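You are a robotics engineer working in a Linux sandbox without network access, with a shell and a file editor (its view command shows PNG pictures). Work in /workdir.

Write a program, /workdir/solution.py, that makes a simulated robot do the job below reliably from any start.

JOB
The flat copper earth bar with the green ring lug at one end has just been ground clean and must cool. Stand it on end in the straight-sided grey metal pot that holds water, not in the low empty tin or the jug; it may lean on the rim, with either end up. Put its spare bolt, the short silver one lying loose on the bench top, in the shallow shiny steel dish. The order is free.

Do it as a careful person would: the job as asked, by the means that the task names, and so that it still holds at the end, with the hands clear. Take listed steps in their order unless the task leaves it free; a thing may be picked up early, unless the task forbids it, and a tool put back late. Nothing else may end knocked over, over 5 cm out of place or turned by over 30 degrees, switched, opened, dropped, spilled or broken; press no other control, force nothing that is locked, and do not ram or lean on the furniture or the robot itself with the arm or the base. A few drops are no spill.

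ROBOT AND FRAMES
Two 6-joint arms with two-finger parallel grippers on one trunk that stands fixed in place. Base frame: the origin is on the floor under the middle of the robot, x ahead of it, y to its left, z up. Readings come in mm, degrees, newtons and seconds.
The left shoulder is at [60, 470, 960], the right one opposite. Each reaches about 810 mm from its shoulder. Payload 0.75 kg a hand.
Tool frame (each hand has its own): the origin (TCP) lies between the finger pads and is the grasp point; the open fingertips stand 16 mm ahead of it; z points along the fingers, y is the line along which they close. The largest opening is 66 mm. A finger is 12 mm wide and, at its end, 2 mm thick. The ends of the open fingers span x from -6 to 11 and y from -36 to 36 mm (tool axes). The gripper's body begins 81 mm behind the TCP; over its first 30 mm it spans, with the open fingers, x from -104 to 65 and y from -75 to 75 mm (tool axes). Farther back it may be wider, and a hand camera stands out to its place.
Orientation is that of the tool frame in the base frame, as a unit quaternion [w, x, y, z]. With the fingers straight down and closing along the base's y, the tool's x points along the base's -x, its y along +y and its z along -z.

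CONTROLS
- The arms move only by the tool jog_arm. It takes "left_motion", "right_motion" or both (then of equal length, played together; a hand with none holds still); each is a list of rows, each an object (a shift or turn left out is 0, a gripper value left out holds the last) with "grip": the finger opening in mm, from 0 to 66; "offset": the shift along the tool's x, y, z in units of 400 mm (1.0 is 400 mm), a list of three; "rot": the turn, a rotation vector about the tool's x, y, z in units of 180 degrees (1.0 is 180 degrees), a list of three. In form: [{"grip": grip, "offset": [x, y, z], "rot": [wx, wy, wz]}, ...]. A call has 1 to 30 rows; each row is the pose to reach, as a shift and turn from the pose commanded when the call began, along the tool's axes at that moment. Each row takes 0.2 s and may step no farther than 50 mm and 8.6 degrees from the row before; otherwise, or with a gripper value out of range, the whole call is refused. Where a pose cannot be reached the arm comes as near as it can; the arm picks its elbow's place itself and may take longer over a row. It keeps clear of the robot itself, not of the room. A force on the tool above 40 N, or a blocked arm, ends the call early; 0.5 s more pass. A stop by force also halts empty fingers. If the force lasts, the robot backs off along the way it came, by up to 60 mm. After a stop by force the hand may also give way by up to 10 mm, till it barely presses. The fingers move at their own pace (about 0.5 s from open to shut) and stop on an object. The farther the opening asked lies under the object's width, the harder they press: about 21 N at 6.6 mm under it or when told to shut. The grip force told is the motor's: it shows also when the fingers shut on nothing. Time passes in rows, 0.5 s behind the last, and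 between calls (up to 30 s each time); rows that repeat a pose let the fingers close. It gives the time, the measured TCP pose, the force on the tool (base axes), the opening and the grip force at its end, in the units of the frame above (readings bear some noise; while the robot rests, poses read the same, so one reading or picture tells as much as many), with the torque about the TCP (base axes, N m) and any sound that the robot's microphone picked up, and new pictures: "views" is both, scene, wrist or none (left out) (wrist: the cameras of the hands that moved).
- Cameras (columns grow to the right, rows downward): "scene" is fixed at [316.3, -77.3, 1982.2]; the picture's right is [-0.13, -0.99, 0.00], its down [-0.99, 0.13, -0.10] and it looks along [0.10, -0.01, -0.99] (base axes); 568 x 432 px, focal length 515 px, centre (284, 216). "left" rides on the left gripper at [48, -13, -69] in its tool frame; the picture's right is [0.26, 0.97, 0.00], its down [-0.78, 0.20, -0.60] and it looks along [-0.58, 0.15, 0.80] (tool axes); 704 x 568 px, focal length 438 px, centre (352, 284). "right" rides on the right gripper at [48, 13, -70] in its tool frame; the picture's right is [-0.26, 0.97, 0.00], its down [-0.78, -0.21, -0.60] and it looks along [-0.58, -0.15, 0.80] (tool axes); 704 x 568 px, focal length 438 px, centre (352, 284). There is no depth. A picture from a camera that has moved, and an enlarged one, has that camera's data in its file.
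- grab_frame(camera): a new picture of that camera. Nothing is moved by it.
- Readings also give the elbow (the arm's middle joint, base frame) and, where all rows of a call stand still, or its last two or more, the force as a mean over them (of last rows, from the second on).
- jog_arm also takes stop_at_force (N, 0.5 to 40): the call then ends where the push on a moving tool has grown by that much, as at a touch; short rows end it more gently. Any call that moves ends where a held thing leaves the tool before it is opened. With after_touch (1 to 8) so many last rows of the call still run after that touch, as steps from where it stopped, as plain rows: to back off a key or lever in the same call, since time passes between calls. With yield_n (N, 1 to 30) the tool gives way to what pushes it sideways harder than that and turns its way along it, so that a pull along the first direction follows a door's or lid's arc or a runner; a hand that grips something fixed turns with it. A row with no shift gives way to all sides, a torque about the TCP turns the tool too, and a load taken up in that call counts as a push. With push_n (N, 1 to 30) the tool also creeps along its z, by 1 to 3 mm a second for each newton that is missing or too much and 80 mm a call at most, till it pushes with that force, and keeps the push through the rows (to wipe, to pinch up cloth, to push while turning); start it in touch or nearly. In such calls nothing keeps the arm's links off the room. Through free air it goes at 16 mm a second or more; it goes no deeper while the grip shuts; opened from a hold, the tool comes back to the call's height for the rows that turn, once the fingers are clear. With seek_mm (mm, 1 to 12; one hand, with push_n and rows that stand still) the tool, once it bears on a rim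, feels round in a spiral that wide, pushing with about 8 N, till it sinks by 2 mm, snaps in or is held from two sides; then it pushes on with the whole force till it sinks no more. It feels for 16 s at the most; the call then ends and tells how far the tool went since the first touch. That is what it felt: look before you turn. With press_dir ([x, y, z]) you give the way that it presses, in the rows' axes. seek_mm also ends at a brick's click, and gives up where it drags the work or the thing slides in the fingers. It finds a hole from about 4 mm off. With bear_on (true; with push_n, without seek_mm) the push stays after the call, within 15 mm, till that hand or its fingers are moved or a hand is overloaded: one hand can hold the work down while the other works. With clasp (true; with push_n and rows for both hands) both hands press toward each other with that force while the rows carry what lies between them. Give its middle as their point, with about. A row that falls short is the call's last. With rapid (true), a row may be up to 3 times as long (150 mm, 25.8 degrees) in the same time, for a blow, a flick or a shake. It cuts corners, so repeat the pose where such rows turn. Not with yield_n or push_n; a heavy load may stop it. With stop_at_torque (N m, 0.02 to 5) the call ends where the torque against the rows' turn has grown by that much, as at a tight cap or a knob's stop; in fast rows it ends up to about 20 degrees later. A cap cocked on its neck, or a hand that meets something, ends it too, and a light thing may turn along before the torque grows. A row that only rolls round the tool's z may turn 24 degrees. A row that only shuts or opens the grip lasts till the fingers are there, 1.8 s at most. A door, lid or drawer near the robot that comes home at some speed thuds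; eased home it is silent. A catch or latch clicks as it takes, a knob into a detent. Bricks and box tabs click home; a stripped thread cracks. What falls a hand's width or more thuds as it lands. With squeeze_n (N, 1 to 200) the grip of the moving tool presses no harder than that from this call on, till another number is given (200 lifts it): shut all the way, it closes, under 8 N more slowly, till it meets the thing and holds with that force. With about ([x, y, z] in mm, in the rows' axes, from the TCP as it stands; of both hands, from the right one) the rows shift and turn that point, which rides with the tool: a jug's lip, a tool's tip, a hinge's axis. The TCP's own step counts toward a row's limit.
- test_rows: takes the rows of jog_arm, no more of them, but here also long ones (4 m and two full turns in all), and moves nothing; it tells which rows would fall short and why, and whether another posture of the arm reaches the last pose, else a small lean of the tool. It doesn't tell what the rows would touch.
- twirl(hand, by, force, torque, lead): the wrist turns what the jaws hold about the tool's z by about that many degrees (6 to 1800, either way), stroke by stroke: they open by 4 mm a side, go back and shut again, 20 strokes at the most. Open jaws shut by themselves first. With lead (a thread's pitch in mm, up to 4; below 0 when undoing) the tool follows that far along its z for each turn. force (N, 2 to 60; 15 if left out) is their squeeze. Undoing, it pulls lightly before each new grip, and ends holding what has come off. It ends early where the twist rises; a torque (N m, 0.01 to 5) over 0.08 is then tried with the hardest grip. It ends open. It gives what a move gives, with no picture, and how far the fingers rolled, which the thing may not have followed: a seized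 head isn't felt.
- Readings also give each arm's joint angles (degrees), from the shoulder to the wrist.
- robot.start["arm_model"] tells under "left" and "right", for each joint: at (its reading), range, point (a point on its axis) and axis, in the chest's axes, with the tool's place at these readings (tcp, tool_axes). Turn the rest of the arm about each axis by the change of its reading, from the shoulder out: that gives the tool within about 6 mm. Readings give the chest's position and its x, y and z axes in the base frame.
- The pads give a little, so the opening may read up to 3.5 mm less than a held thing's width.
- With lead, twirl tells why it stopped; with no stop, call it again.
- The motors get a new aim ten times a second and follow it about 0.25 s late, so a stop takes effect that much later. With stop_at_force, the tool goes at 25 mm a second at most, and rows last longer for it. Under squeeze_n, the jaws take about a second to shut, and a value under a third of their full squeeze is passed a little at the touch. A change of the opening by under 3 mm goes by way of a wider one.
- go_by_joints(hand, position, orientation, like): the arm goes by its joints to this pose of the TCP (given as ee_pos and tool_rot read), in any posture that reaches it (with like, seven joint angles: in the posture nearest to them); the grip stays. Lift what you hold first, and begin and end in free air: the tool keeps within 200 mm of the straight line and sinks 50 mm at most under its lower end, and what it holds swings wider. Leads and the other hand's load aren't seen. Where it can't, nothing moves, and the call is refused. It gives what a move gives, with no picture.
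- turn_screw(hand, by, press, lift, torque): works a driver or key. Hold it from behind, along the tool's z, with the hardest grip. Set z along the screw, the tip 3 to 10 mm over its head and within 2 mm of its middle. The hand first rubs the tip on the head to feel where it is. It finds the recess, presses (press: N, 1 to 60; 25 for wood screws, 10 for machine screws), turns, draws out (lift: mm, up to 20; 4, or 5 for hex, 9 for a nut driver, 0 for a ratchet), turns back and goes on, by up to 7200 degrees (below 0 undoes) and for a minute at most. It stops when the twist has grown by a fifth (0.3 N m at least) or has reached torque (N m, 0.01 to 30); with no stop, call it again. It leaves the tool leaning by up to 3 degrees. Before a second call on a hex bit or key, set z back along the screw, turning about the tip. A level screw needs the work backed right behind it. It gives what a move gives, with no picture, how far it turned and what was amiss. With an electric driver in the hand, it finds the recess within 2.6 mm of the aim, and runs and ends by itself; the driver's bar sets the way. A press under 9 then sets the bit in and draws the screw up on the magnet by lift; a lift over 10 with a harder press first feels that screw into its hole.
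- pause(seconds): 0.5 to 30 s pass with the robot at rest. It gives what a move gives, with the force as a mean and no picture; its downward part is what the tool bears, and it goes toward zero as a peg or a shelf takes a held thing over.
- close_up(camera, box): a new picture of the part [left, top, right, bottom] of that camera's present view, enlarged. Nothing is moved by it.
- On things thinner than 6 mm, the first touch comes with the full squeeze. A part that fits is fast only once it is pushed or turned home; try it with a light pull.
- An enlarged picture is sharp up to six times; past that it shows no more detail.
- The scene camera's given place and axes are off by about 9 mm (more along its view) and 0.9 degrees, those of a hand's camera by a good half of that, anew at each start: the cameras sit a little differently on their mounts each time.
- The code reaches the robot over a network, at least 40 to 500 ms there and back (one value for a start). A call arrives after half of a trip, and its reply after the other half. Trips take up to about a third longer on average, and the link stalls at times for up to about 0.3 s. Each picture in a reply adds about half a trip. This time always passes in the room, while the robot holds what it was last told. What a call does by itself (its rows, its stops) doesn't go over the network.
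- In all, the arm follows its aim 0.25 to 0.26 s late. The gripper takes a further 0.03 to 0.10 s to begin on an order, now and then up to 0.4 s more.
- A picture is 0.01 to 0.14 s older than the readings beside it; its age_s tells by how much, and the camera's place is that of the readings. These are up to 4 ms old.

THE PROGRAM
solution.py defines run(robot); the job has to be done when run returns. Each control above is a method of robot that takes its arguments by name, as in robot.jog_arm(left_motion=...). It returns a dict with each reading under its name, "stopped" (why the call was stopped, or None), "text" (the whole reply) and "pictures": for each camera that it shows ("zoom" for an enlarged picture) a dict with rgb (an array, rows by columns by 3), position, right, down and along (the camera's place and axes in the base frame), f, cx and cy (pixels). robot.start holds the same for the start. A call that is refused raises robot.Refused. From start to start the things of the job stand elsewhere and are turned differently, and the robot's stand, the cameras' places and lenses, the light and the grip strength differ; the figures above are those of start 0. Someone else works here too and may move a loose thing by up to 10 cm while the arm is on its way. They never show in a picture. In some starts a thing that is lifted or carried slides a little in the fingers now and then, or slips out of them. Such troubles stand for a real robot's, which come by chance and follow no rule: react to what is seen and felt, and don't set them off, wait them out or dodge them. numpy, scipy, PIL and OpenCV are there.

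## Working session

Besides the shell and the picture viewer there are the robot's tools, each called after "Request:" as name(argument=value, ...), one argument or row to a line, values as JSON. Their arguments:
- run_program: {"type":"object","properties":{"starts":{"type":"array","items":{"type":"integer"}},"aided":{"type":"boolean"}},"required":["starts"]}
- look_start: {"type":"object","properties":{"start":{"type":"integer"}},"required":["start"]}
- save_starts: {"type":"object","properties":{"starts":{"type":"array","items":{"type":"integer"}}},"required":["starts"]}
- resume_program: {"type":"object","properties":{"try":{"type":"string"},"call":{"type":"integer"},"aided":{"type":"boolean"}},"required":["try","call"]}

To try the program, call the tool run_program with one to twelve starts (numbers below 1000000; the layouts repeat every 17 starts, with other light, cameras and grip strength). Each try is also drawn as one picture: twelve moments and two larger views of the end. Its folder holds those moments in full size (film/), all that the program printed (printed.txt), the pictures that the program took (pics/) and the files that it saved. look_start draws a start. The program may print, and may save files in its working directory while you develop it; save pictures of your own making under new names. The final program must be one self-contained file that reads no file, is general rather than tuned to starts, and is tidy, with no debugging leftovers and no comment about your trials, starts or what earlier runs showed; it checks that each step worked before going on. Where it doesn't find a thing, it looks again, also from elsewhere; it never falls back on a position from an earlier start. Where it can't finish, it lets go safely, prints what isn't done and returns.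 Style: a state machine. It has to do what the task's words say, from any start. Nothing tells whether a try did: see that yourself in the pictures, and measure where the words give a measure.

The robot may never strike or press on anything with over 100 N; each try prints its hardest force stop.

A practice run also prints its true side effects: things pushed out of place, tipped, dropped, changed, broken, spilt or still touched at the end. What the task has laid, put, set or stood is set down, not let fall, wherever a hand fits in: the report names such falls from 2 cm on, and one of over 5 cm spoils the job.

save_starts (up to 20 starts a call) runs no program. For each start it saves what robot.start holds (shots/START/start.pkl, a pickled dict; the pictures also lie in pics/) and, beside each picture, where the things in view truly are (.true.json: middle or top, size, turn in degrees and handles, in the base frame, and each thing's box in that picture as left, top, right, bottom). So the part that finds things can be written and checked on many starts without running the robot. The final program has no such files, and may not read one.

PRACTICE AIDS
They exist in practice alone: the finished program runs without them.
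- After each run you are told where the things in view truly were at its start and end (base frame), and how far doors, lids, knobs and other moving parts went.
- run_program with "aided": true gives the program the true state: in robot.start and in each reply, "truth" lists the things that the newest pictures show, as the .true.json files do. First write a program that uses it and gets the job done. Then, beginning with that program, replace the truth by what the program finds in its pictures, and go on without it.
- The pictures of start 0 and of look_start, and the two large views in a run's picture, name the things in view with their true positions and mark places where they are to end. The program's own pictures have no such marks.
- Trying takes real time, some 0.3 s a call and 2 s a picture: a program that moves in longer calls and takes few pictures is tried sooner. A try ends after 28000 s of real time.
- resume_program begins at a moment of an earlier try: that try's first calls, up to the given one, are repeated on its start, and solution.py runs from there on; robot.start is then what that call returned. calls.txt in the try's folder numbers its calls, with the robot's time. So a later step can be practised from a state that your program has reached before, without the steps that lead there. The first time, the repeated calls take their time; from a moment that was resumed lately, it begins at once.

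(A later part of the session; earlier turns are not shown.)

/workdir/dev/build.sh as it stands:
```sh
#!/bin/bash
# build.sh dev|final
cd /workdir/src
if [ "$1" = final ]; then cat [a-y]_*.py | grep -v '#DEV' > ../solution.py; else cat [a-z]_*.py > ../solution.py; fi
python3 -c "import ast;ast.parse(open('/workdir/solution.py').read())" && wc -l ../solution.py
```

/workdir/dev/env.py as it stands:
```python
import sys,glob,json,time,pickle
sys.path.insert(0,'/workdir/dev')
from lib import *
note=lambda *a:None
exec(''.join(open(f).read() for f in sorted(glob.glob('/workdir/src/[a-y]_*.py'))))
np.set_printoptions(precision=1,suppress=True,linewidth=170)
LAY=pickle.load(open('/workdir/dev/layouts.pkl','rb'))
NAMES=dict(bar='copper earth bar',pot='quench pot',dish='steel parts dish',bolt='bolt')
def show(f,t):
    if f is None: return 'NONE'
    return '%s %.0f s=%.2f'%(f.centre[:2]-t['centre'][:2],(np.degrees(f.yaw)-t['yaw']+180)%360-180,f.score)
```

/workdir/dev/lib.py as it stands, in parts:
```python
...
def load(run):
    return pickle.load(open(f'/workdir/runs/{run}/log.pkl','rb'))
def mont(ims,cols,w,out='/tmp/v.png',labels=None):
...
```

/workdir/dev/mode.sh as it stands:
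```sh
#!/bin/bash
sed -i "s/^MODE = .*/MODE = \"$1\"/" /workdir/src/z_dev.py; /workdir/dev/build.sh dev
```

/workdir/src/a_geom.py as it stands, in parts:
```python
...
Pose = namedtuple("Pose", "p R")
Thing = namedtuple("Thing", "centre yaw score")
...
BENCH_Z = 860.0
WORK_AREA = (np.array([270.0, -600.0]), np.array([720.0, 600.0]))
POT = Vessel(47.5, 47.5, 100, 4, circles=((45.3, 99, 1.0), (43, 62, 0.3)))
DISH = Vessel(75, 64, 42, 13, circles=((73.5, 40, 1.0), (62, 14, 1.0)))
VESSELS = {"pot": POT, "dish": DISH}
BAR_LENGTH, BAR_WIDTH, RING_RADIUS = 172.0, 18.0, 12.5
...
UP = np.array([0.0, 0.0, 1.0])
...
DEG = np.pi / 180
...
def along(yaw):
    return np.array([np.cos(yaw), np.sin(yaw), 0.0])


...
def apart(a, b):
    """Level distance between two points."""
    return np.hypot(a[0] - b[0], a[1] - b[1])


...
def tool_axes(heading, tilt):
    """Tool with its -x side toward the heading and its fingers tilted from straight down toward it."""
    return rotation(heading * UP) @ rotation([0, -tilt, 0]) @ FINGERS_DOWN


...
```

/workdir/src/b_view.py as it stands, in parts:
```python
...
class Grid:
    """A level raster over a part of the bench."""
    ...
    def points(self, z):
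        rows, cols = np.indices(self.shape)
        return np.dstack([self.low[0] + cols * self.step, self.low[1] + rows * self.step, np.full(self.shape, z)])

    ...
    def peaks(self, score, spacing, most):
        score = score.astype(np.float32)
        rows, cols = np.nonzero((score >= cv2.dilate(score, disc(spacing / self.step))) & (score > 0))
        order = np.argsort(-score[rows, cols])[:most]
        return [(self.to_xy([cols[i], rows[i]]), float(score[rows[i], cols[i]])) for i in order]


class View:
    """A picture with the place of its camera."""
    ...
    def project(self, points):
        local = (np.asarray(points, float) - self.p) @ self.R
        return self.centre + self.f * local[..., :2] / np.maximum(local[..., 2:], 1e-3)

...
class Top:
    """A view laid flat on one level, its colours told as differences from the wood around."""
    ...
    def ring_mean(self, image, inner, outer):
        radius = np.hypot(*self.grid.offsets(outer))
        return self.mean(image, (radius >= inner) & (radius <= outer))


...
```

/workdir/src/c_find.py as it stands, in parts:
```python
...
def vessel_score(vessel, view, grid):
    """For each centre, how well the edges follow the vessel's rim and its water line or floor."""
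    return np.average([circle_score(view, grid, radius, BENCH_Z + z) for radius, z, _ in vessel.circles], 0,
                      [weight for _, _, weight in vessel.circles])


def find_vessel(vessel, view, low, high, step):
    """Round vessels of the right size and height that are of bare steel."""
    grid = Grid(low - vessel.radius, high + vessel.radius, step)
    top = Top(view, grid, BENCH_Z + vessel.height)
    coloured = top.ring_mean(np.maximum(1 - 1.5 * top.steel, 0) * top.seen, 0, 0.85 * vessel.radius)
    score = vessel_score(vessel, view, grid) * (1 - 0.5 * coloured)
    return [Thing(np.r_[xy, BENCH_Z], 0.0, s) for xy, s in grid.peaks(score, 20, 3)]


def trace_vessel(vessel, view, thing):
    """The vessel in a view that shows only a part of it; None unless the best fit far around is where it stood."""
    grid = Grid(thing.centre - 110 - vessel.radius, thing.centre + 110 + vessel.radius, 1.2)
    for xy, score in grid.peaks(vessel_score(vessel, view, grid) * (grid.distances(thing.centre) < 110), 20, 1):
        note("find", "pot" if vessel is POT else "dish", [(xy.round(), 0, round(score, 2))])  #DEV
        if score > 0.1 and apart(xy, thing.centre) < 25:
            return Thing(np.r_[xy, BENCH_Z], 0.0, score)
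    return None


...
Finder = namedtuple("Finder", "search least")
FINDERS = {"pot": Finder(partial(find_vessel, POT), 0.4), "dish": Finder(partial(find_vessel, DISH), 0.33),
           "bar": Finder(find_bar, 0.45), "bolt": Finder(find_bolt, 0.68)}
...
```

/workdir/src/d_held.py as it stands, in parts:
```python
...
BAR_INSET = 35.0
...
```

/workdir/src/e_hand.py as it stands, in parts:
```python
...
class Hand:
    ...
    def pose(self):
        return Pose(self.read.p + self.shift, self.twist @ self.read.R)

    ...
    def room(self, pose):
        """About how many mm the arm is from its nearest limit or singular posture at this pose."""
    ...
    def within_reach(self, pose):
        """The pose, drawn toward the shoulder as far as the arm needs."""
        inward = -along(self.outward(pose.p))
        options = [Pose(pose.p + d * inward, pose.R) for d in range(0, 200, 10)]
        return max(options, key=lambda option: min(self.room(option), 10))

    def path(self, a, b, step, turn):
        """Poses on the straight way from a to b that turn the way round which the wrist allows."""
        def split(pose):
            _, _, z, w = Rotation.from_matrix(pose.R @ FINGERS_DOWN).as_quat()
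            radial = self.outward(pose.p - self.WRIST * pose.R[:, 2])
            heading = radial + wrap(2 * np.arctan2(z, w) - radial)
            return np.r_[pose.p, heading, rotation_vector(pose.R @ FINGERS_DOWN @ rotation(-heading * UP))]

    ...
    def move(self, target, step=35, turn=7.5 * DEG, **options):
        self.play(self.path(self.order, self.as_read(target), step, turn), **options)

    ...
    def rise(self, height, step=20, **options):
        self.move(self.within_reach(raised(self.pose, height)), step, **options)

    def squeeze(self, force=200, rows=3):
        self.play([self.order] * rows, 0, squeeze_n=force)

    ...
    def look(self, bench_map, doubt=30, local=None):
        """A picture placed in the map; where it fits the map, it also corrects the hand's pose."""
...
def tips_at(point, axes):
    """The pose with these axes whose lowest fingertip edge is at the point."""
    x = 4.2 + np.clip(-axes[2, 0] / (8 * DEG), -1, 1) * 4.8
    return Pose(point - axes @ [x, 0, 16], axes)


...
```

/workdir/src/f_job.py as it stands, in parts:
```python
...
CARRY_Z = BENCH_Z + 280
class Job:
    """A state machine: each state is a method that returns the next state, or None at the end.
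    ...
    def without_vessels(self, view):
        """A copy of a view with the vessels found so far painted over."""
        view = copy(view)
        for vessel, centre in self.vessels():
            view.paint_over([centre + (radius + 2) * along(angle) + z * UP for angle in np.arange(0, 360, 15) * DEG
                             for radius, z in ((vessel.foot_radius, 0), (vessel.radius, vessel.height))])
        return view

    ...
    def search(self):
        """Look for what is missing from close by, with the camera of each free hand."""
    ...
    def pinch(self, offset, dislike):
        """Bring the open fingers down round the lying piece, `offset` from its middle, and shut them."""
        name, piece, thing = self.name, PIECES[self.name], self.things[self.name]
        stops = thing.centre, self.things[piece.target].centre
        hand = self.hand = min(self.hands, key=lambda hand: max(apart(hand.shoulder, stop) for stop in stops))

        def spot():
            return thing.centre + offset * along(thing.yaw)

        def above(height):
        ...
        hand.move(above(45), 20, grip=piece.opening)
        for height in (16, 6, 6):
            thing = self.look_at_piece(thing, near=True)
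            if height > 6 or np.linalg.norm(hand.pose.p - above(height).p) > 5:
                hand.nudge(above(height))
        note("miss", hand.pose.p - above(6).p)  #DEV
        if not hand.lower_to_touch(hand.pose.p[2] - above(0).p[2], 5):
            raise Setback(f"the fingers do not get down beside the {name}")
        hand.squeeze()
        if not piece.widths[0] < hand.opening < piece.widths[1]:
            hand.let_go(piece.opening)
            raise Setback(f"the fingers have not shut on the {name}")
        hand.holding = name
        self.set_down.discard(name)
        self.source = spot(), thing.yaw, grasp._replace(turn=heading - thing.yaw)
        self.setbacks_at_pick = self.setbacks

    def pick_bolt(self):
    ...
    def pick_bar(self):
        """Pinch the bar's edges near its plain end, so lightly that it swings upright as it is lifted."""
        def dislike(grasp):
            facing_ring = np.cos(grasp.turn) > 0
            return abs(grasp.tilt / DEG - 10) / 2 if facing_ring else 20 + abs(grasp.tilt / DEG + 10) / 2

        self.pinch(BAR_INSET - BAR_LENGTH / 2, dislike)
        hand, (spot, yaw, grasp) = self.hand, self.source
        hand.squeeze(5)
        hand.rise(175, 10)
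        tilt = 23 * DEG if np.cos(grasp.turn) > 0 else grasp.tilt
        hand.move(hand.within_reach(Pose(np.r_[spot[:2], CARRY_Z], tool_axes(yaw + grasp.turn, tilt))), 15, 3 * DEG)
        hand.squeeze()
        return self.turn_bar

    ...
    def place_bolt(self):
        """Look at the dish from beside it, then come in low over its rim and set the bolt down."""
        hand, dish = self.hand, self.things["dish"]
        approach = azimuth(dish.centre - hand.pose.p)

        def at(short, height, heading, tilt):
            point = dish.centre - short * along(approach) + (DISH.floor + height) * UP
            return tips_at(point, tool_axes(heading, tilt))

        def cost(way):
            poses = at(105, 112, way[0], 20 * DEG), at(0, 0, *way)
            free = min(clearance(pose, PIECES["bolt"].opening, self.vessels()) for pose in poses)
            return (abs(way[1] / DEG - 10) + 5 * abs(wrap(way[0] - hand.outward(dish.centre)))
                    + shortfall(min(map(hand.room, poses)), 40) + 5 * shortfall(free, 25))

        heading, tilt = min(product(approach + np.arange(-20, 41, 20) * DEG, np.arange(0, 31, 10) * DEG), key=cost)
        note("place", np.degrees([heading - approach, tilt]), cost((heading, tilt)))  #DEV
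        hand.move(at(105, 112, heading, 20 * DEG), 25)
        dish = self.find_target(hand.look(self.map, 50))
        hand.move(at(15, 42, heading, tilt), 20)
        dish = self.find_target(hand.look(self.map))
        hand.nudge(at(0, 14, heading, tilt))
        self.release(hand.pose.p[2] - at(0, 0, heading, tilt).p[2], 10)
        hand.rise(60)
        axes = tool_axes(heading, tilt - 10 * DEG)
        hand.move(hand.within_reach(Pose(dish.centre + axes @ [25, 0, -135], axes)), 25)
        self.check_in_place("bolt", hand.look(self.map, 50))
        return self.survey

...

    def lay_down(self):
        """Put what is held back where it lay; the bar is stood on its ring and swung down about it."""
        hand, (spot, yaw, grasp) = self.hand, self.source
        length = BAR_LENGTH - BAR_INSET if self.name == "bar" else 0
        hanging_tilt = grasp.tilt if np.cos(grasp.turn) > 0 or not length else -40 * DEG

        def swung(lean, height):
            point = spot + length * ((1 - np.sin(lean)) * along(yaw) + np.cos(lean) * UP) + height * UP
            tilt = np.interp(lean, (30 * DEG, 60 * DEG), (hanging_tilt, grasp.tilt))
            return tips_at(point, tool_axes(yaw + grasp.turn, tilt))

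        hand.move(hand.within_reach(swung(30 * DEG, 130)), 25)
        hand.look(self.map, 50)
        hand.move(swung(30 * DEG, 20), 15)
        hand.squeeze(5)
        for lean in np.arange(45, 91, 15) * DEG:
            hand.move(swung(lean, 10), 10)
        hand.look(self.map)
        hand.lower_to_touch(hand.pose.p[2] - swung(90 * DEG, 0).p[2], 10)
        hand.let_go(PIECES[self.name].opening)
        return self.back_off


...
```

```bash
cd /workdir; for n in dish pot bolt bar; do echo $n; cat runs/01[5-9]*/trace.txt runs/02*/trace.txt | awk -v n=$n '/^==/{s=$2} s=="survey" && $1=="find" && $2==n' | sed -E 's/^find [a-z]+ \[\(array\(\[[^]]*\]\), -?[0-9]+, ([0-9.]+)\).*/\1/' | sort -n | uniq -c | head -8 | tr '\n' ';'; echo; done; cat > /tmp/x.py <<'E'
import sys; sys.path.insert(0,'/workdir/dev')
from dishviews import *
R={k:[] for k in FINDERS}
seen=set()
for d in sorted(glob.glob('/workdir/runs/01[58]*')+glob.glob('/workdir/runs/02[5-8]*')):
    s=int(d.split('start')[1])
    if s in seen: continue
    seen.add(s)
    L=pickle.load(open(d+'/log.pkl','rb'))
    v=View([o for t,o in L if t=='grab_frame'][0]['pictures']['scene'])
    j=Job.__new__(Job); j.things=dict.fromkeys(FINDERS)
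    for name in ('dish','pot','bolt','bar'):
        F=FINDERS[name].search(j.without_vessels(v),*WORK_AREA,1.8)
        T=LAY[s%17][NAMES[name]]['centre']
        t=[f for f in F if apart(f.centre,T)<40]; o=[f for f in F if apart(f.centre,T)>=40]
        j.things[name]=t[0] if t else None
        R[name].append((round(t[0].score,2) if t else 0, round(o[0].score,2) if o else 0,s))
for k,r in R.items(): print(k,'true',[(float(a),s) for a,b,s in sorted(r)[:5]],'false',[(float(b),s) for a,b,s in sorted(r,key=lambda x:-x[1])[:5]])
E
python3 /tmp/x.py
```

```text
dish
      3 0.58;      2 0.59;      5 0.6;     11 0.61;      4 0.62;      2 0.63;      4 0.64;     31 0.65;
pot
      2 0.56;      2 0.59;      2 0.62;      2 0.67;     12 0.68;      3 0.69;      1 0.7;      5 0.71;
bolt
      2 0.73;      3 0.74;      1 0.75;      2 0.89;      2 0.9;      7 0.91;      4 0.92;      8 0.94;
bar
      1 0.74;      1 0.76;      4 0.79;      4 0.81;      5 0.82;     12 0.83;     60 0.84;     15 0.85;
pot true [(0.46, 41), (0.54, 56), (0.55, 61), (0.57, 45), (0.59, 67)] false [(0.62, 63), (0.51, 44), (0.51, 60), (0.42, 56), (0.41, 40)]
dish true [(0.51, 42), (0.51, 56), (0.53, 55), (0.56, 51), (0.57, 41)] false [(0.48, 57), (0.39, 63), (0.39, 62), (0.38, 49), (0.38, 52)]
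bar true [(0.5, 40), (0.5400000214576721, 50), (0.5899999737739563, 44), (0.6000000238418579, 57), (0.6100000143051147, 52)] false [(0.0, 40), (0.0, 41), (0.0, 42), (0.0, 44), (0.0, 46)]
bolt true [(0.68, 54), (0.71, 76), (0.74, 60), (0.75, 44), (0.76, 50)] false [(0.67, 40), (0.57, 44), (0.57, 55), (0.57, 57), (0.56, 50)]
```

```bash
cd /workdir; cat > /tmp/x.py <<'E'
import sys; sys.path.insert(0,'/workdir/dev')
from dishviews import *
seen=set(); ims=[];lab=[]
for d in sorted(glob.glob('/workdir/runs/01[58]*')+glob.glob('/workdir/runs/02[5-8]*')):
    s=int(d.split('start')[1])
    if s in seen or s not in (63,44,60,56,40,41,57,62): continue
    seen.add(s)
    L=pickle.load(open(d+'/log.pkl','rb'))
    v=View([o for t,o in L if t=='grab_frame'][0]['pictures']['scene'])
    j=Job.__new__(Job); j.things=dict.fromkeys(FINDERS)
    im=v.rgb.copy()
    for name in ('dish','pot'):
        F=FINDERS[name].search(j.without_vessels(v),*WORK_AREA,1.8)
        T=LAY[s%17][NAMES[name]]['centre']
        t=[f for f in F if apart(f.centre,T)<40]
        j.things[name]=t[0] if t else None
        print(s,name,[(f.centre[:2].round(),round(f.score,2),apart(f.centre,T)<40) for f in F])
        for f in F[:2]:
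            p=v.project(f.centre+VESSELS[name].height*UP).astype(int).tolist(); cv2.putText(im,'%s%.2f'%(name[0],f.score),(p[0]-15,p[1]),0,0.4,(255,0,0) if name=='pot' else (0,0,255),1)
    ims.append(im); lab.append(s)
mont(ims,3,568,labels=lab)
E
python3 /tmp/x.py
```

```text
40 dish [(array([ 402., -205.]), 0.67, np.True_), (array([704., 608.]), 0.3, np.False_), (array([739., 644.]), 0.26, np.False_)]
40 pot [(array([437.,  65.]), 0.7, np.True_), (array([696., 573.]), 0.41, np.False_), (array([674., 548.]), 0.31, np.False_)]
41 dish [(array([ 458., -148.]), 0.57, np.True_), (array([235.,  83.]), 0.26, np.False_), (array([ 362., -599.]), 0.25, np.False_)]
41 pot [(array([354.,  10.]), 0.46, np.True_), (array([383.,  26.]), 0.33, np.True_), (array([287.,  90.]), 0.31, np.False_)]
44 dish [(array([411., -94.]), 0.64, np.True_), (array([231.,  88.]), 0.3, np.False_), (array([215., 121.]), 0.27, np.False_)]
44 pot [(array([338., 161.]), 0.62, np.True_), (array([240., 110.]), 0.51, np.False_), (array([ 383., -482.]), 0.31, np.False_)]
63 dish [(array([ 409., -117.]), 0.67, np.True_), (array([231.,  63.]), 0.39, np.False_), (array([ 337., -644.]), 0.29, np.False_)]
63 pot [(array([510., 100.]), 0.73, np.True_), (array([222.,  62.]), 0.62, np.False_), (array([ 376., -484.]), 0.31, np.False_)]
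56 dish [(array([ 442., -135.]), 0.51, np.True_), (array([ 415., -601.]), 0.26, np.False_), (array([ 704., -398.]), 0.25, np.False_)]
56 pot [(array([390., 116.]), 0.54, np.True_), (array([291., 116.]), 0.42, np.False_), (array([718., 116.]), 0.26, np.False_)]
57 dish [(array([ 397., -227.]), 0.61, np.True_), (array([730., 614.]), 0.48, np.False_), (array([708., 601.]), 0.3, np.False_)]
57 pot [(array([431.,  47.]), 0.67, np.True_), (array([696., 562.]), 0.39, np.False_), (array([ 253., -626.]), 0.35, np.False_)]
60 dish [(array([431., -45.]), 0.64, np.True_), (array([227., 117.]), 0.37, np.False_), (array([ 413., -504.]), 0.24, np.False_)]
60 pot [(array([507., 180.]), 0.68, np.True_), (array([222., 119.]), 0.51, np.False_), (array([ 428., -437.]), 0.3, np.False_)]
62 dish [(array([ 366., -232.]), 0.68, np.True_), (array([ 305., -666.]), 0.39, np.False_), (array([ 703., -430.]), 0.26, np.False_)]
62 pot [(array([377.,  36.]), 0.68, np.True_), (array([222.,  65.]), 0.36, np.False_), (array([222.,   8.]), 0.36, np.False_)]
```

View /tmp/v.png

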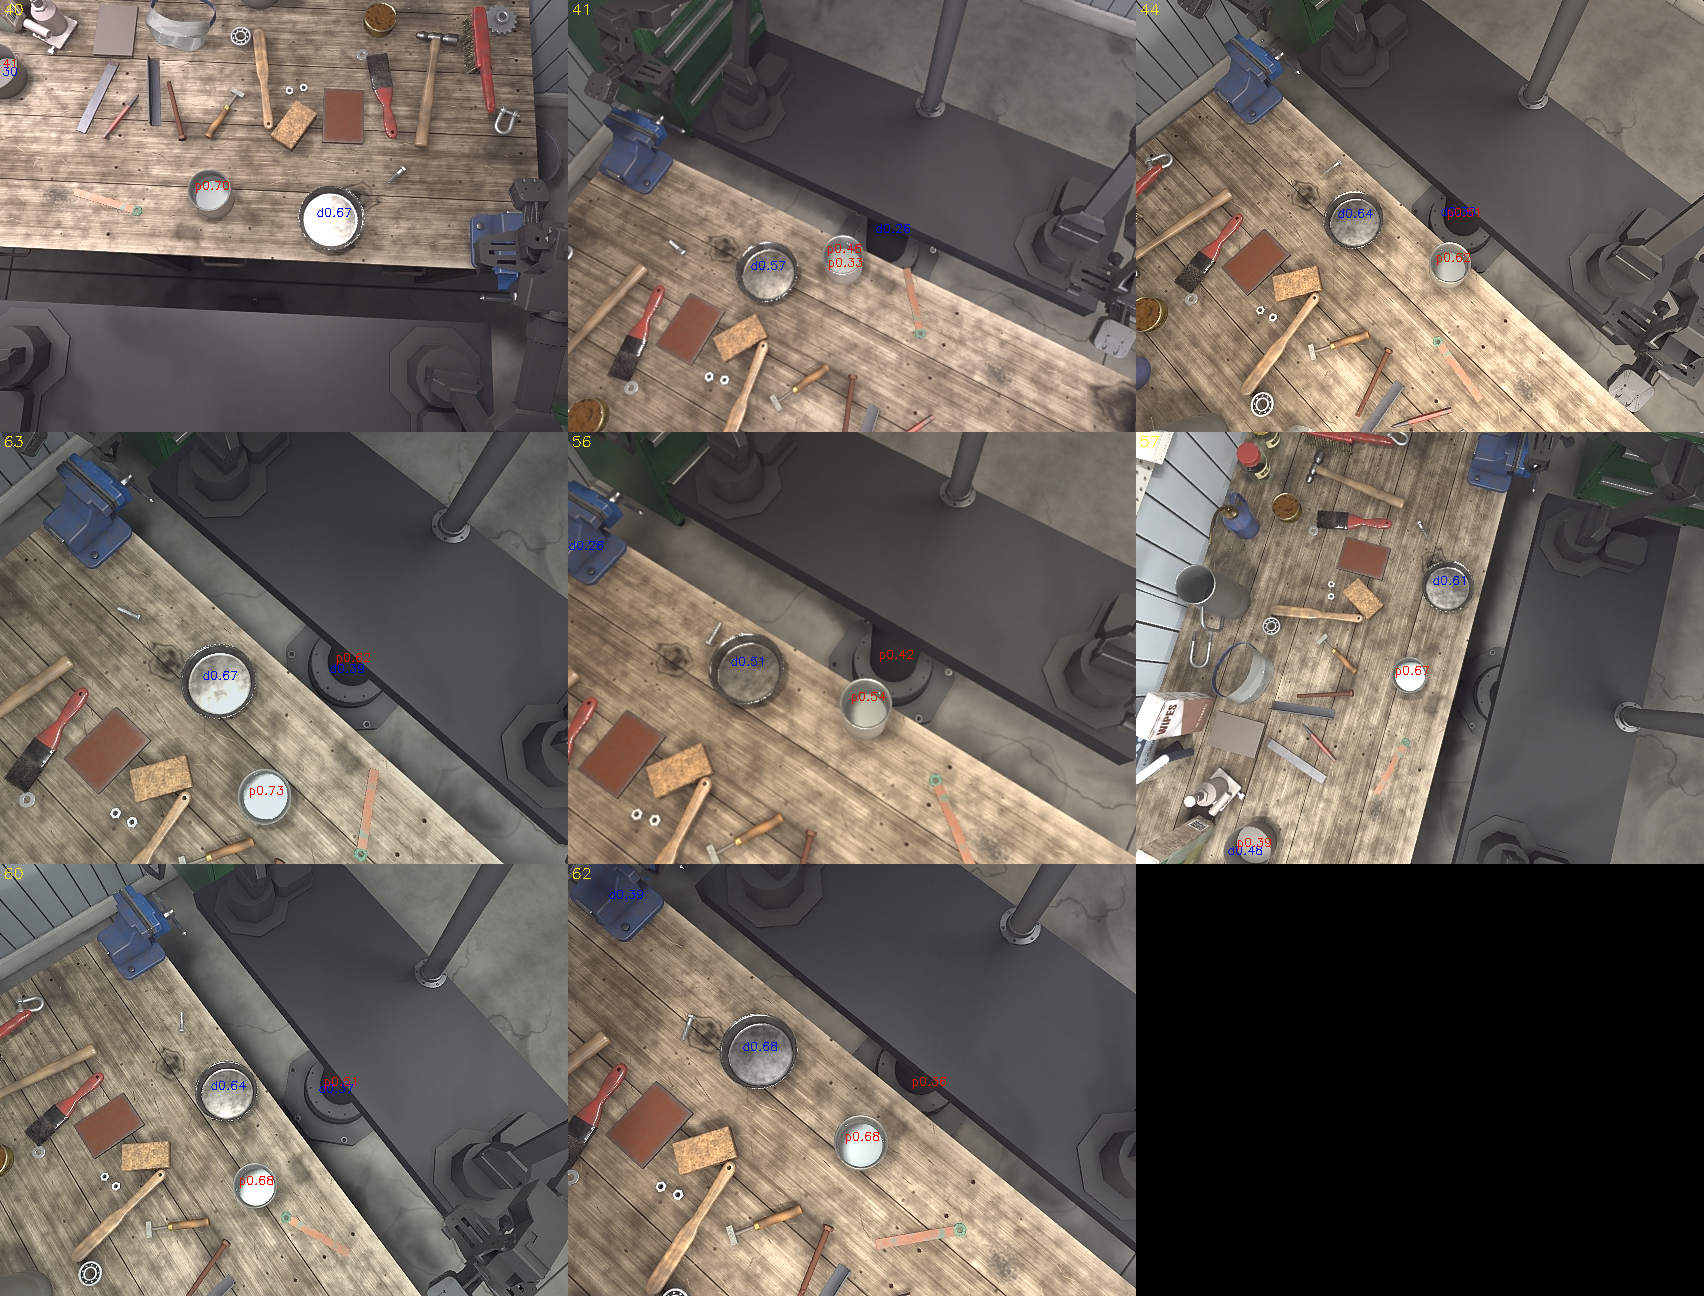

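```bash
cd /workdir; python3 - <<'E'
p='src/c_find.py'; s=open(p).read()
old=s[s.index('def find_vessel('):s.index('def trace_vessel')]
new='''def find_vessel(vessel, view, low, high, step):
    """Round vessels of the right size and height that show bright bare steel or water inside."""
    grid = Grid(low - vessel.radius, high + vessel.radius, step)
    top = Top(view, grid, BENCH_Z + vessel.height)
    coloured = top.ring_mean(np.maximum(1 - 1.5 * top.steel, 0) * top.seen, 0, 0.85 * vessel.radius)
    dark = top.ring_mean(top.seen & ~top.lit, 0, 0.5 * vessel.radius)
    xy = grid.points(0)[..., :2]
    score = vessel_score(vessel, view, grid) * (1 - 0.5 * np.maximum(coloured, dark)) * ((xy > low) & (xy < high)).all(2)
    return [Thing(np.r_[xy, BENCH_Z], 0.0, s) for xy, s in grid.peaks(score, 20, 3)]


'''
s=s.replace(old,new)
open(p,'w').write(s)
E
cat > /tmp/x.py <<'E'
import sys; sys.path.insert(0,'/workdir/dev')
from dishviews import *
from multiprocessing import Pool
def one(d):
    s=int(d.split('start')[1]); out=[]
    L=pickle.load(open(d+'/log.pkl','rb'))
    v=View([o for t,o in L if t=='grab_frame'][0]['pictures']['scene'])
    Z=[View(o['pictures']['zoom']) for t,o in L if t=='close_up'][:4]
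    j=Job.__new__(Job); j.things=dict.fromkeys(FINDERS)
    for name in ('dish','pot'):
        F=FINDERS[name].search(j.without_vessels(v),*WORK_AREA,1.8)
        T=LAY[s%17][NAMES[name]]['centre']
        t=[f for f in F if apart(f.centre,T)<40]; o=[f for f in F if apart(f.centre,T)>=40]
        z=0
        if t and Z:
            c=t[0].centre; w=min(Z,key=lambda z:np.linalg.norm(z.project(c)-z.size/2))
            z=FINDERS[name].search(j.without_vessels(w),c[:2]-25,c[:2]+25,0.8); z=z[0].score if z else 0
        j.things[name]=t[0] if t else None
        out.append((name,round(t[0].score,2) if t else 0, round(o[0].score,2) if o else 0,round(z,2),s))
    return out
D={int(d.split('start')[1]):d for d in sorted(glob.glob('/workdir/runs/01[58]*')+glob.glob('/workdir/runs/02[5-7]*'))}
R=sum(Pool(4).map(one,list(D.values())),[])
for k in ('dish','pot'):
    r=[x[1:] for x in R if x[0]==k]
    print(k,len(r),'true',[(x[0],x[3]) for x in sorted(r)[:5]],'\n false',[(x[1],x[3]) for x in sorted(r,key=lambda x:-x[1])[:5]],'\n zoom',[(x[2],x[3]) for x in sorted(r,key=lambda x:x[2])[:6]])
E
nproc; python3 /tmp/x.py; grep -h -B3 "== pick_bar" runs/028*/trace.txt | grep -E "find (pot|bar)" | cut -c1-120;  for s in 45 47 52 53; do awk '/^==/{s=$2} s=="search" && /^find (pot|dish)/' runs/028_start$s/trace.txt | cut -c1-50 | tr '\n' ' '; echo; done
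```

```text
2
dish 31 true [(0.51, 42), (0.51, 56), (0.53, 55), (0.56, 51), (0.57, 41)] 
 false [(0.37, 49), (0.29, 52), (0.29, 57), (0.29, 61), (0.27, 40)] 
 zoom [(0.58, 41), (0.58, 56), (0.59, 52), (0.62, 51), (0.63, 55), (0.64, 46)]
pot 31 true [(0.46, 41), (0.54, 56), (0.55, 61), (0.57, 45), (0.59, 67)] 
 false [(0.41, 40), (0.39, 57), (0.35, 45), (0.34, 42), (0.34, 76)] 
 zoom [(0.68, 41), (0.71, 61), (0.72, 49), (0.72, 53), (0.73, 42), (0.73, 56)]
find pot [(array([385.,  60.]), 0, 0.74), (array([291.,  56.]), 0, 0.17)]
find bar [(array([471., 227.]), 140, 0.86)]
find pot [(array([464.,  89.]), 0, 0.71), (array([434.,  89.]), 0, 0.33)]
find pot [(array([554., 141.]), 0, 0.68), (array([274., 117.]), 0, 0.26)]
find bar [(array([556., 332.]), 342, 0.86)]
find pot [(array([556., 113.]), 0, 0.71)]
find bar [(array([493., 243.]), 7, 0.87)]
find bar [(array([486., 244.]), 6, 0.86)]
find dish [] find dish [] find dish [] find dish [(array([579., 135.]), 0, 0.24)] find dish [(array([402.,  30.]), 0, 0.43)] find pot [(array([450., 350.]), 0, 0.23)] find pot [(array([621., 551.]), 0, 0.23)] find pot [(array([449., 425.]), 0, 0.17)] find pot [(array([667., 180.]), 0, 0.22), (array([ find pot [(array([385.,  60.]), 0, 0.74), (array([ 
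find dish [(array([294., 542.]), 0, 0.17)] find dish [(array([451., 304.]), 0, 0.14)] find dish [(array([490., 413.]), 0, 0.13)] find dish [(array([566., 153.]), 0, 0.15)] find dish [(array([521.,  78.]), 0, 0.42), (array( find pot [(array([315., 501.]), 0, 0.25), (array([ find pot [] find pot [(array([314., 352.]), 0, 0.24), (array([ find pot [(array([518., 158.]), 0, 0.21)] find pot [(array([464.,  89.]), 0, 0.71), (array([ 
find dish [(array([336., 507.]), 0, 0.15), (array( find dish [(array([599., 619.]), 0, 0.14)] find dish [(array([321., 166.]), 0, 0.17)] find dish [] find dish [(array([456.,  54.]), 0, 0.16)] find dish [(array([656., 175.]), 0, 0.31)] find dish [(array([ 487., -553.]), 0, 0.22)] find dish [] find dish [(array([ 321., -310.]), 0, 0.18)] find dish [] find dish [(array([502., -61.]), 0, 0.77), (array( find pot [(array([345., 591.]), 0, 0.23), (array([ find pot [] find pot [(array([333., 201.]), 0, 0.21)] find pot [] find pot [(array([554., 141.]), 0, 0.68), (array([ 
find dish [] find dish [(array([570., 321.]), 0, 0.13)] find dish [(array([294., 399.]), 0, 0.16), (array( find dish [] find dish [(array([277., 129.]), 0, 0.19), (array( find dish [(array([657., 129.]), 0, 0.29)] find dish [(array([ 429., -563.]), 0, 0.22), (arra find dish [(array([ 422., -561.]), 0, 0.2)] find dish [(array([ 474., -160.]), 0, 0.69), (arra find pot [(array([312., 493.]), 0, 0.21), (array([ find pot [] find pot [(array([313., 354.]), 0, 0.24), (array([ find pot [(array([405., 204.]), 0, 0.2)] find pot [(array([300., 134.]), 0, 0.21), (array([ find pot [(array([556., 113.]), 0, 0.71)] 
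```

```bash
cd /workdir; python3 - <<'E'
p='src/c_find.py'; s=open(p).read()
s=s.replace('Finder(partial(find_vessel, POT), 0.4), "dish": Finder(partial(find_vessel, DISH), 0.33)','Finder(partial(find_vessel, POT), 0.48), "dish": Finder(partial(find_vessel, DISH), 0.48)')
open(p,'w').write(s)
p='src/f_job.py'; s=open(p).read()
s=s.replace("""        self.source = spot(), thing.yaw, grasp._replace(turn=heading - thing.yaw)
        self.setbacks_at_pick = self.setbacks
""","""        self.source, self.setbacks_at_pick = (thing.centre, heading), self.setbacks
        return grasp
""")
s=s.replace('''        """Bring the open fingers down round the lying piece, `offset` from its middle, and shut them."""''',
'''        """Bring the open fingers down round the lying piece, `offset` from its middle, shut them, return the grasp."""''')
old=s[s.index("        self.pinch(BAR_INSET - BAR_LENGTH / 2, dislike)"):s.index("        hand.squeeze()\n        return self.turn_bar")]
new='''        grasp = self.pinch(BAR_INSET - BAR_LENGTH / 2, dislike)
        hand, (_, heading) = self.hand, self.source
        axes = tool_axes(heading, 23 * DEG if np.cos(grasp.turn) > 0 else grasp.tilt)
        carry = hand.within_reach(Pose(np.r_[hand.pose.p[:2], CARRY_Z], axes))
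        hand.squeeze(5)
        hand.rise(175, 10)
        hand.move(carry, 15, 3 * DEG)
'''
s=s.replace(old,new)
old=s[s.index("    def lay_down(self):"):s.index("        hand.look(self.map, 50)\n        hand.move(swung(30")]
new='''    def lay_down(self):
        """Put what is held back where it lay; the bar is stood on its ring and swung down about it."""
        hand, (centre, heading) = self.hand, self.source
        ahead, length = (BAR_LENGTH / 2, BAR_LENGTH - BAR_INSET) if self.name == "bar" else (0, 0)

        def swung(lean, height):
            point = centre + (ahead - length * np.sin(lean)) * along(heading) + (length * np.cos(lean) + height) * UP
            options = [tips_at(point, tool_axes(heading, tilt * DEG)) for tilt in (15, 25, 5, -5)]
            return max(options, key=lambda pose: min(hand.room(pose), 20))

        hand.move(hand.within_reach(swung(30 * DEG, 130)), 25)
'''
s=s.replace(old,new)
open(p,'w').write(s)
E
sed -n '/def pick_bar/,/return self.turn_bar/p;/def lay_down/,$p' src/f_job.py; dev/mode.sh "lay bar_only"
```

```text
    def pick_bar(self):
        """Pinch the bar's edges near its plain end, so lightly that it swings upright as it is lifted."""
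        def dislike(grasp):
            facing_ring = np.cos(grasp.turn) > 0
            return abs(grasp.tilt / DEG - 10) / 2 if facing_ring else 20 + abs(grasp.tilt / DEG + 10) / 2

        grasp = self.pinch(BAR_INSET - BAR_LENGTH / 2, dislike)
        hand, (_, heading) = self.hand, self.source
        axes = tool_axes(heading, 23 * DEG if np.cos(grasp.turn) > 0 else grasp.tilt)
        carry = hand.within_reach(Pose(np.r_[hand.pose.p[:2], CARRY_Z], axes))
        hand.squeeze(5)
        hand.rise(175, 10)
        hand.move(carry, 15, 3 * DEG)
        hand.squeeze()
        return self.turn_bar
    def lay_down(self):
        """Put what is held back where it lay; the bar is stood on its ring and swung down about it."""
        hand, (centre, heading) = self.hand, self.source
        ahead, length = (BAR_LENGTH / 2, BAR_LENGTH - BAR_INSET) if self.name == "bar" else (0, 0)

        def swung(lean, height):
            point = centre + (ahead - length * np.sin(lean)) * along(heading) + (length * np.cos(lean) + height) * UP
            options = [tips_at(point, tool_axes(heading, tilt * DEG)) for tilt in (15, 25, 5, -5)]
            return max(options, key=lambda pose: min(hand.room(pose), 20))

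        hand.move(hand.within_reach(swung(30 * DEG, 130)), 25)
        hand.look(self.map, 50)
        hand.move(swung(30 * DEG, 20), 15)
        hand.squeeze(5)
        for lean in np.arange(45, 91, 15) * DEG:
            hand.move(swung(lean, 10), 10)
        hand.look(self.map)
        hand.lower_to_touch(hand.pose.p[2] - swung(90 * DEG, 0).p[2], 10)
        hand.let_go(PIECES[self.name].opening)
        return self.back_off


def run(robot):
    Job(robot).run()


1232 ../solution.py
```

Request:
run_program(
  starts=[45,47,42,50],
  aided=true,
)

```text
start 45: the program ran to its end; ended at 248 s after 130 calls; force stops 0; side effects: none; picture: runs/029_start45/film.png
truly, at the start (base frame, mm): copper earth bar middle [433.0, 237.0, 862.0], turned 140.0 degrees; quench pot middle [379.0, 43.0, 910.0], turned 89.0 degrees; bolt middle [422.0, -375.0, 868.0], turned 22.0 degrees; steel parts dish middle [368.0, -223.0, 881.0], turned -127.0 degrees; stone cover middle [325.0, 667.0, 975.0], turned to 0.0 degrees (shut 0.0, open 85.0); plaited rope middle [471.0, 758.0, 971.0]; sanding block middle [575.0, -175.0, 875.0], turned -32.0 degrees; plaited rope middle [582.0, 684.0, 949.0]; plaited rope middle [500.0, 785.0, 986.0]; plaited rope middle [476.0, 804.0, 982.0]; steel base plate middle [610.0, -295.0, 865.0], turned -90.0 degrees; bit case lid middle [581.0, 763.0, 991.0], turned to -0.0 degrees (shut 0.0, open 110.0); upturned wooden box middle [509.0, 779.0, 910.0], turned -90.0 degrees; pliers handle middle [575.0, 779.0, 1004.0], turned to 0.0 degrees (shut 0.0, open 30.0); bit case middle [579.0, 763.0, 973.0], turned -82.0 degrees
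truly, at the end (base frame, mm): copper earth bar middle [342.0, 58.0, 949.0], turned 1.0 degrees; quench pot middle [379.0, 43.0, 910.0], turned 89.0 degrees; bolt middle [422.0, -375.0, 868.0], turned 22.0 degrees; steel parts dish middle [368.0, -223.0, 881.0], turned -127.0 degrees; stone cover middle [325.0, 667.0, 975.0], turned to 0.0 degrees (shut 0.0, open 85.0); vice jaw middle [258.0, -685.0, 930.0], slid to 0.0 (shut 0.0, open 80.0); vice screw bar middle [183.0, -685.0, 906.0], turned to 0.0 degrees (shut 0.0, open 200.0); plaited rope middle [582.0, 684.0, 949.0]; upturned wooden box middle [509.0, 779.0, 910.0], turned -90.0 degrees
truly, parts that move: stone cover turns from 0 (shut) to 85 (open) degrees: 0 at the start, 0 to 0 on the way, 0 at the end; bit case lid turns from 0 (shut) to 110 (open) degrees: -0 at the start, -0 to -0 on the way, -0 at the end; pliers handle turns from 0 (shut) to 30 (open) degrees: 0 at the start, 0 to 0 on the way, 0 at the end; vice jaw slides from 0 (shut) to 80 (open) mm: 0 at the start, 0 to 0 on the way, 0 at the end; vice screw bar turns from 0 (shut) to 200 (open) degrees: 0 at the start, 0 to 0 on the way, 0 at the end; rag drawer slides from 0 (shut) to 320 (open) mm: 0 at the start, 0 to 0 on the way, 0 at the end; jack release valve turns from 0 (shut) to 180 (open) degrees: 0 at the start, 0 to 0 on the way, 0 at the end; jack pump lever turns from -8 (shut) to 40 (open) degrees: -0 at the start, -0 to -0 on the way, -0 at the end
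pick_bar: the bar has slipped out of the fingers
place_bar: forced
NOT DONE: the bolt is not seen in the dish.
The bar is in the pot.

start 47: the program ran to its end; ended at 249 s after 140 calls; force stops 0; side effects: none; picture: runs/029_start47/film.png
truly, at the start (base frame, mm): copper earth bar middle [523.0, 325.0, 862.0], turned 148.0 degrees; quench pot middle [460.0, 76.0, 910.0], turned 3.0 degrees; bolt middle [443.0, -212.0, 868.0], turned 0.0 degrees; steel parts dish middle [428.0, -82.0, 881.0], turned 79.0 degrees
truly, at the end (base frame, mm): copper earth bar middle [426.0, 94.0, 949.0], turned -33.0 degrees; quench pot middle [460.0, 76.0, 910.0], turned 3.0 degrees; bolt middle [443.0, -212.0, 868.0], turned 0.0 degrees; steel parts dish middle [428.0, -82.0, 881.0], turned 79.0 degrees; vice jaw middle [358.0, -585.0, 930.0], slid to 0.0 (shut 0.0, open 80.0); vice screw bar middle [283.0, -585.0, 906.0], turned to 0.0 degrees (shut 0.0, open 200.0)
truly, parts that move: vice jaw slides from 0 (shut) to 80 (open) mm: 0 at the start, 0 to 0 on the way, 0 at the end; vice screw bar turns from 0 (shut) to 200 (open) degrees: 0 at the start, 0 to 0 on the way, 0 at the end; tool drawer slides from 0 (shut) to 320 (open) mm: 0 at the start, 0 to 0 on the way, 0 at the end; jack release valve turns from 0 (shut) to 180 (open) degrees: 0 at the start, 0 to 0 on the way, 0 at the end; jack pump lever turns from -8 (shut) to 40 (open) degrees: -0 at the start, -0 to -0 on the way, -0 at the end
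pick_bar: the left arm was stopped: stopped in row 9 (left hand): the held thing left the tool; the commanded pose is now the measured one
back_off: the bar has slipped out of the fingers
place_bar: forced
NOT DONE: the bolt is not seen in the dish.
The bar is in the pot.

start 42: the program ran to its end; ended at 460 s after 242 calls; force stops 0; side effects: earth strap on the floor; earth strap was dropped, not set down; picture: runs/029_start42/film.png
truly, at the start (base frame, mm): copper earth bar middle [385.0, 432.0, 862.0], turned 77.0 degrees; quench pot middle [374.0, 223.0, 910.0], turned 55.0 degrees; bolt middle [399.0, -288.0, 868.0], turned -80.0 degrees; steel parts dish middle [407.0, -32.0, 881.0], turned 59.0 degrees; vice jaw middle [308.0, -535.0, 930.0], slid to 0.0 (shut 0.0, open 80.0); vice screw bar middle [233.0, -535.0, 906.0], turned to 0.0 degrees (shut 0.0, open 200.0); tool drawer middle [483.0, 137.0, 753.0], slid to 0.0 (shut 0.0, open 320.0)
truly, at the end (base frame, mm): quench pot middle [374.0, 223.0, 910.0], turned 55.0 degrees; bolt middle [399.0, -288.0, 868.0], turned -80.0 degrees; steel parts dish middle [407.0, -32.0, 881.0], turned 59.0 degrees; vice jaw middle [308.0, -535.0, 930.0], slid to 0.0 (shut 0.0, open 80.0); vice screw bar middle [233.0, -535.0, 906.0], turned to 0.0 degrees (shut 0.0, open 200.0); stone cover middle [375.0, 817.0, 975.0], turned to 0.0 degrees (shut 0.0, open 85.0)
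truly, parts that move: vice jaw slides from 0 (shut) to 80 (open) mm: 0 at the start, 0 to 0 on the way, 0 at the end; vice screw bar turns from 0 (shut) to 200 (open) degrees: 0 at the start, 0 to 0 on the way, 0 at the end; tool drawer slides from 0 (shut) to 320 (open) mm: 0 at the start, 0 to 0 on the way, 0 at the end; stone cover turns from 0 (shut) to 85 (open) degrees: 0 at the start, 0 to 0 on the way, 0 at the end; grinder drawer slides from 0 (shut) to 320 (open) mm: 0 at the start, 0 to 0 on the way, 0 at the end; rag drawer slides from 0 (shut) to 320 (open) mm: 0 at the start, 0 to 0 on the way, 0 at the end
pick_bar: the bar is not where it was
pick_bar: the left arm was stopped: stopped in row 12 (left hand): the held thing left the tool; the commanded pose is now the measured one
back_off: the bar has slipped out of the fingers
pick_bar: the left arm was stopped: stopped in row 11 (left hand): the held thing left the tool; the commanded pose is now the measured one
back_off: the bar has slipped out of the fingers
pick_bar: the bar has slipped out of the fingers
pick_bar: the bar is not where it was
pick_bar: the left arm was stopped: stopped in row 11 (left hand): the held thing left the tool; the commanded pose is now the measured one
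back_off: the bar has slipped out of the fingers
pick_bar: the left arm was stopped: stopped in row 11 (left hand): the held thing left the tool; the commanded pose is now the measured one
back_off: the bar has slipped out of the fingers
search: the bar cannot be found
search: the bar cannot be found
search: the bar cannot be found
NOT DONE: the bolt is not seen in the dish.
NOT DONE: the bar is not seen in the pot.

start 50: the program ran to its end; ended at 231 s after 133 calls; force stops 0; side effects: none; picture: runs/029_start50/film.png
truly, at the start (base frame, mm): copper earth bar middle [429.0, 309.0, 862.0], turned 129.0 degrees; quench pot middle [401.0, 34.0, 910.0], turned -176.0 degrees; bolt middle [601.0, -399.0, 868.0], turned -92.0 degrees; steel parts dish middle [511.0, -162.0, 881.0], turned 177.0 degrees
truly, at the end (base frame, mm): copper earth bar middle [399.0, 74.0, 949.0], turned -109.0 degrees; quench pot middle [401.0, 34.0, 910.0], turned -176.0 degrees; bolt middle [601.0, -399.0, 868.0], turned -92.0 degrees; steel parts dish middle [511.0, -162.0, 881.0], turned 177.0 degrees; vice jaw middle [358.0, -635.0, 930.0], slid to 0.0 (shut 0.0, open 80.0); vice screw bar middle [283.0, -635.0, 906.0], turned to 0.0 degrees (shut 0.0, open 200.0)
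truly, parts that move: vice jaw slides from 0 (shut) to 80 (open) mm: 0 at the start, 0 to 0 on the way, 0 at the end; vice screw bar turns from 0 (shut) to 200 (open) degrees: 0 at the start, 0 to 0 on the way, 0 at the end; tool drawer slides from 0 (shut) to 320 (open) mm: 0 at the start, 0 to 0 on the way, 0 at the end; grinder drawer slides from 0 (shut) to 320 (open) mm: 0 at the start, 0 to 0 on the way, 0 at the end; jack release valve turns from 0 (shut) to 180 (open) degrees: 0 at the start, 0 to 0 on the way, 0 at the end
pick_bar: the bar has slipped out of the fingers
place_bar: forced
NOT DONE: the bolt is not seen in the dish.
The bar is in the pot.
```

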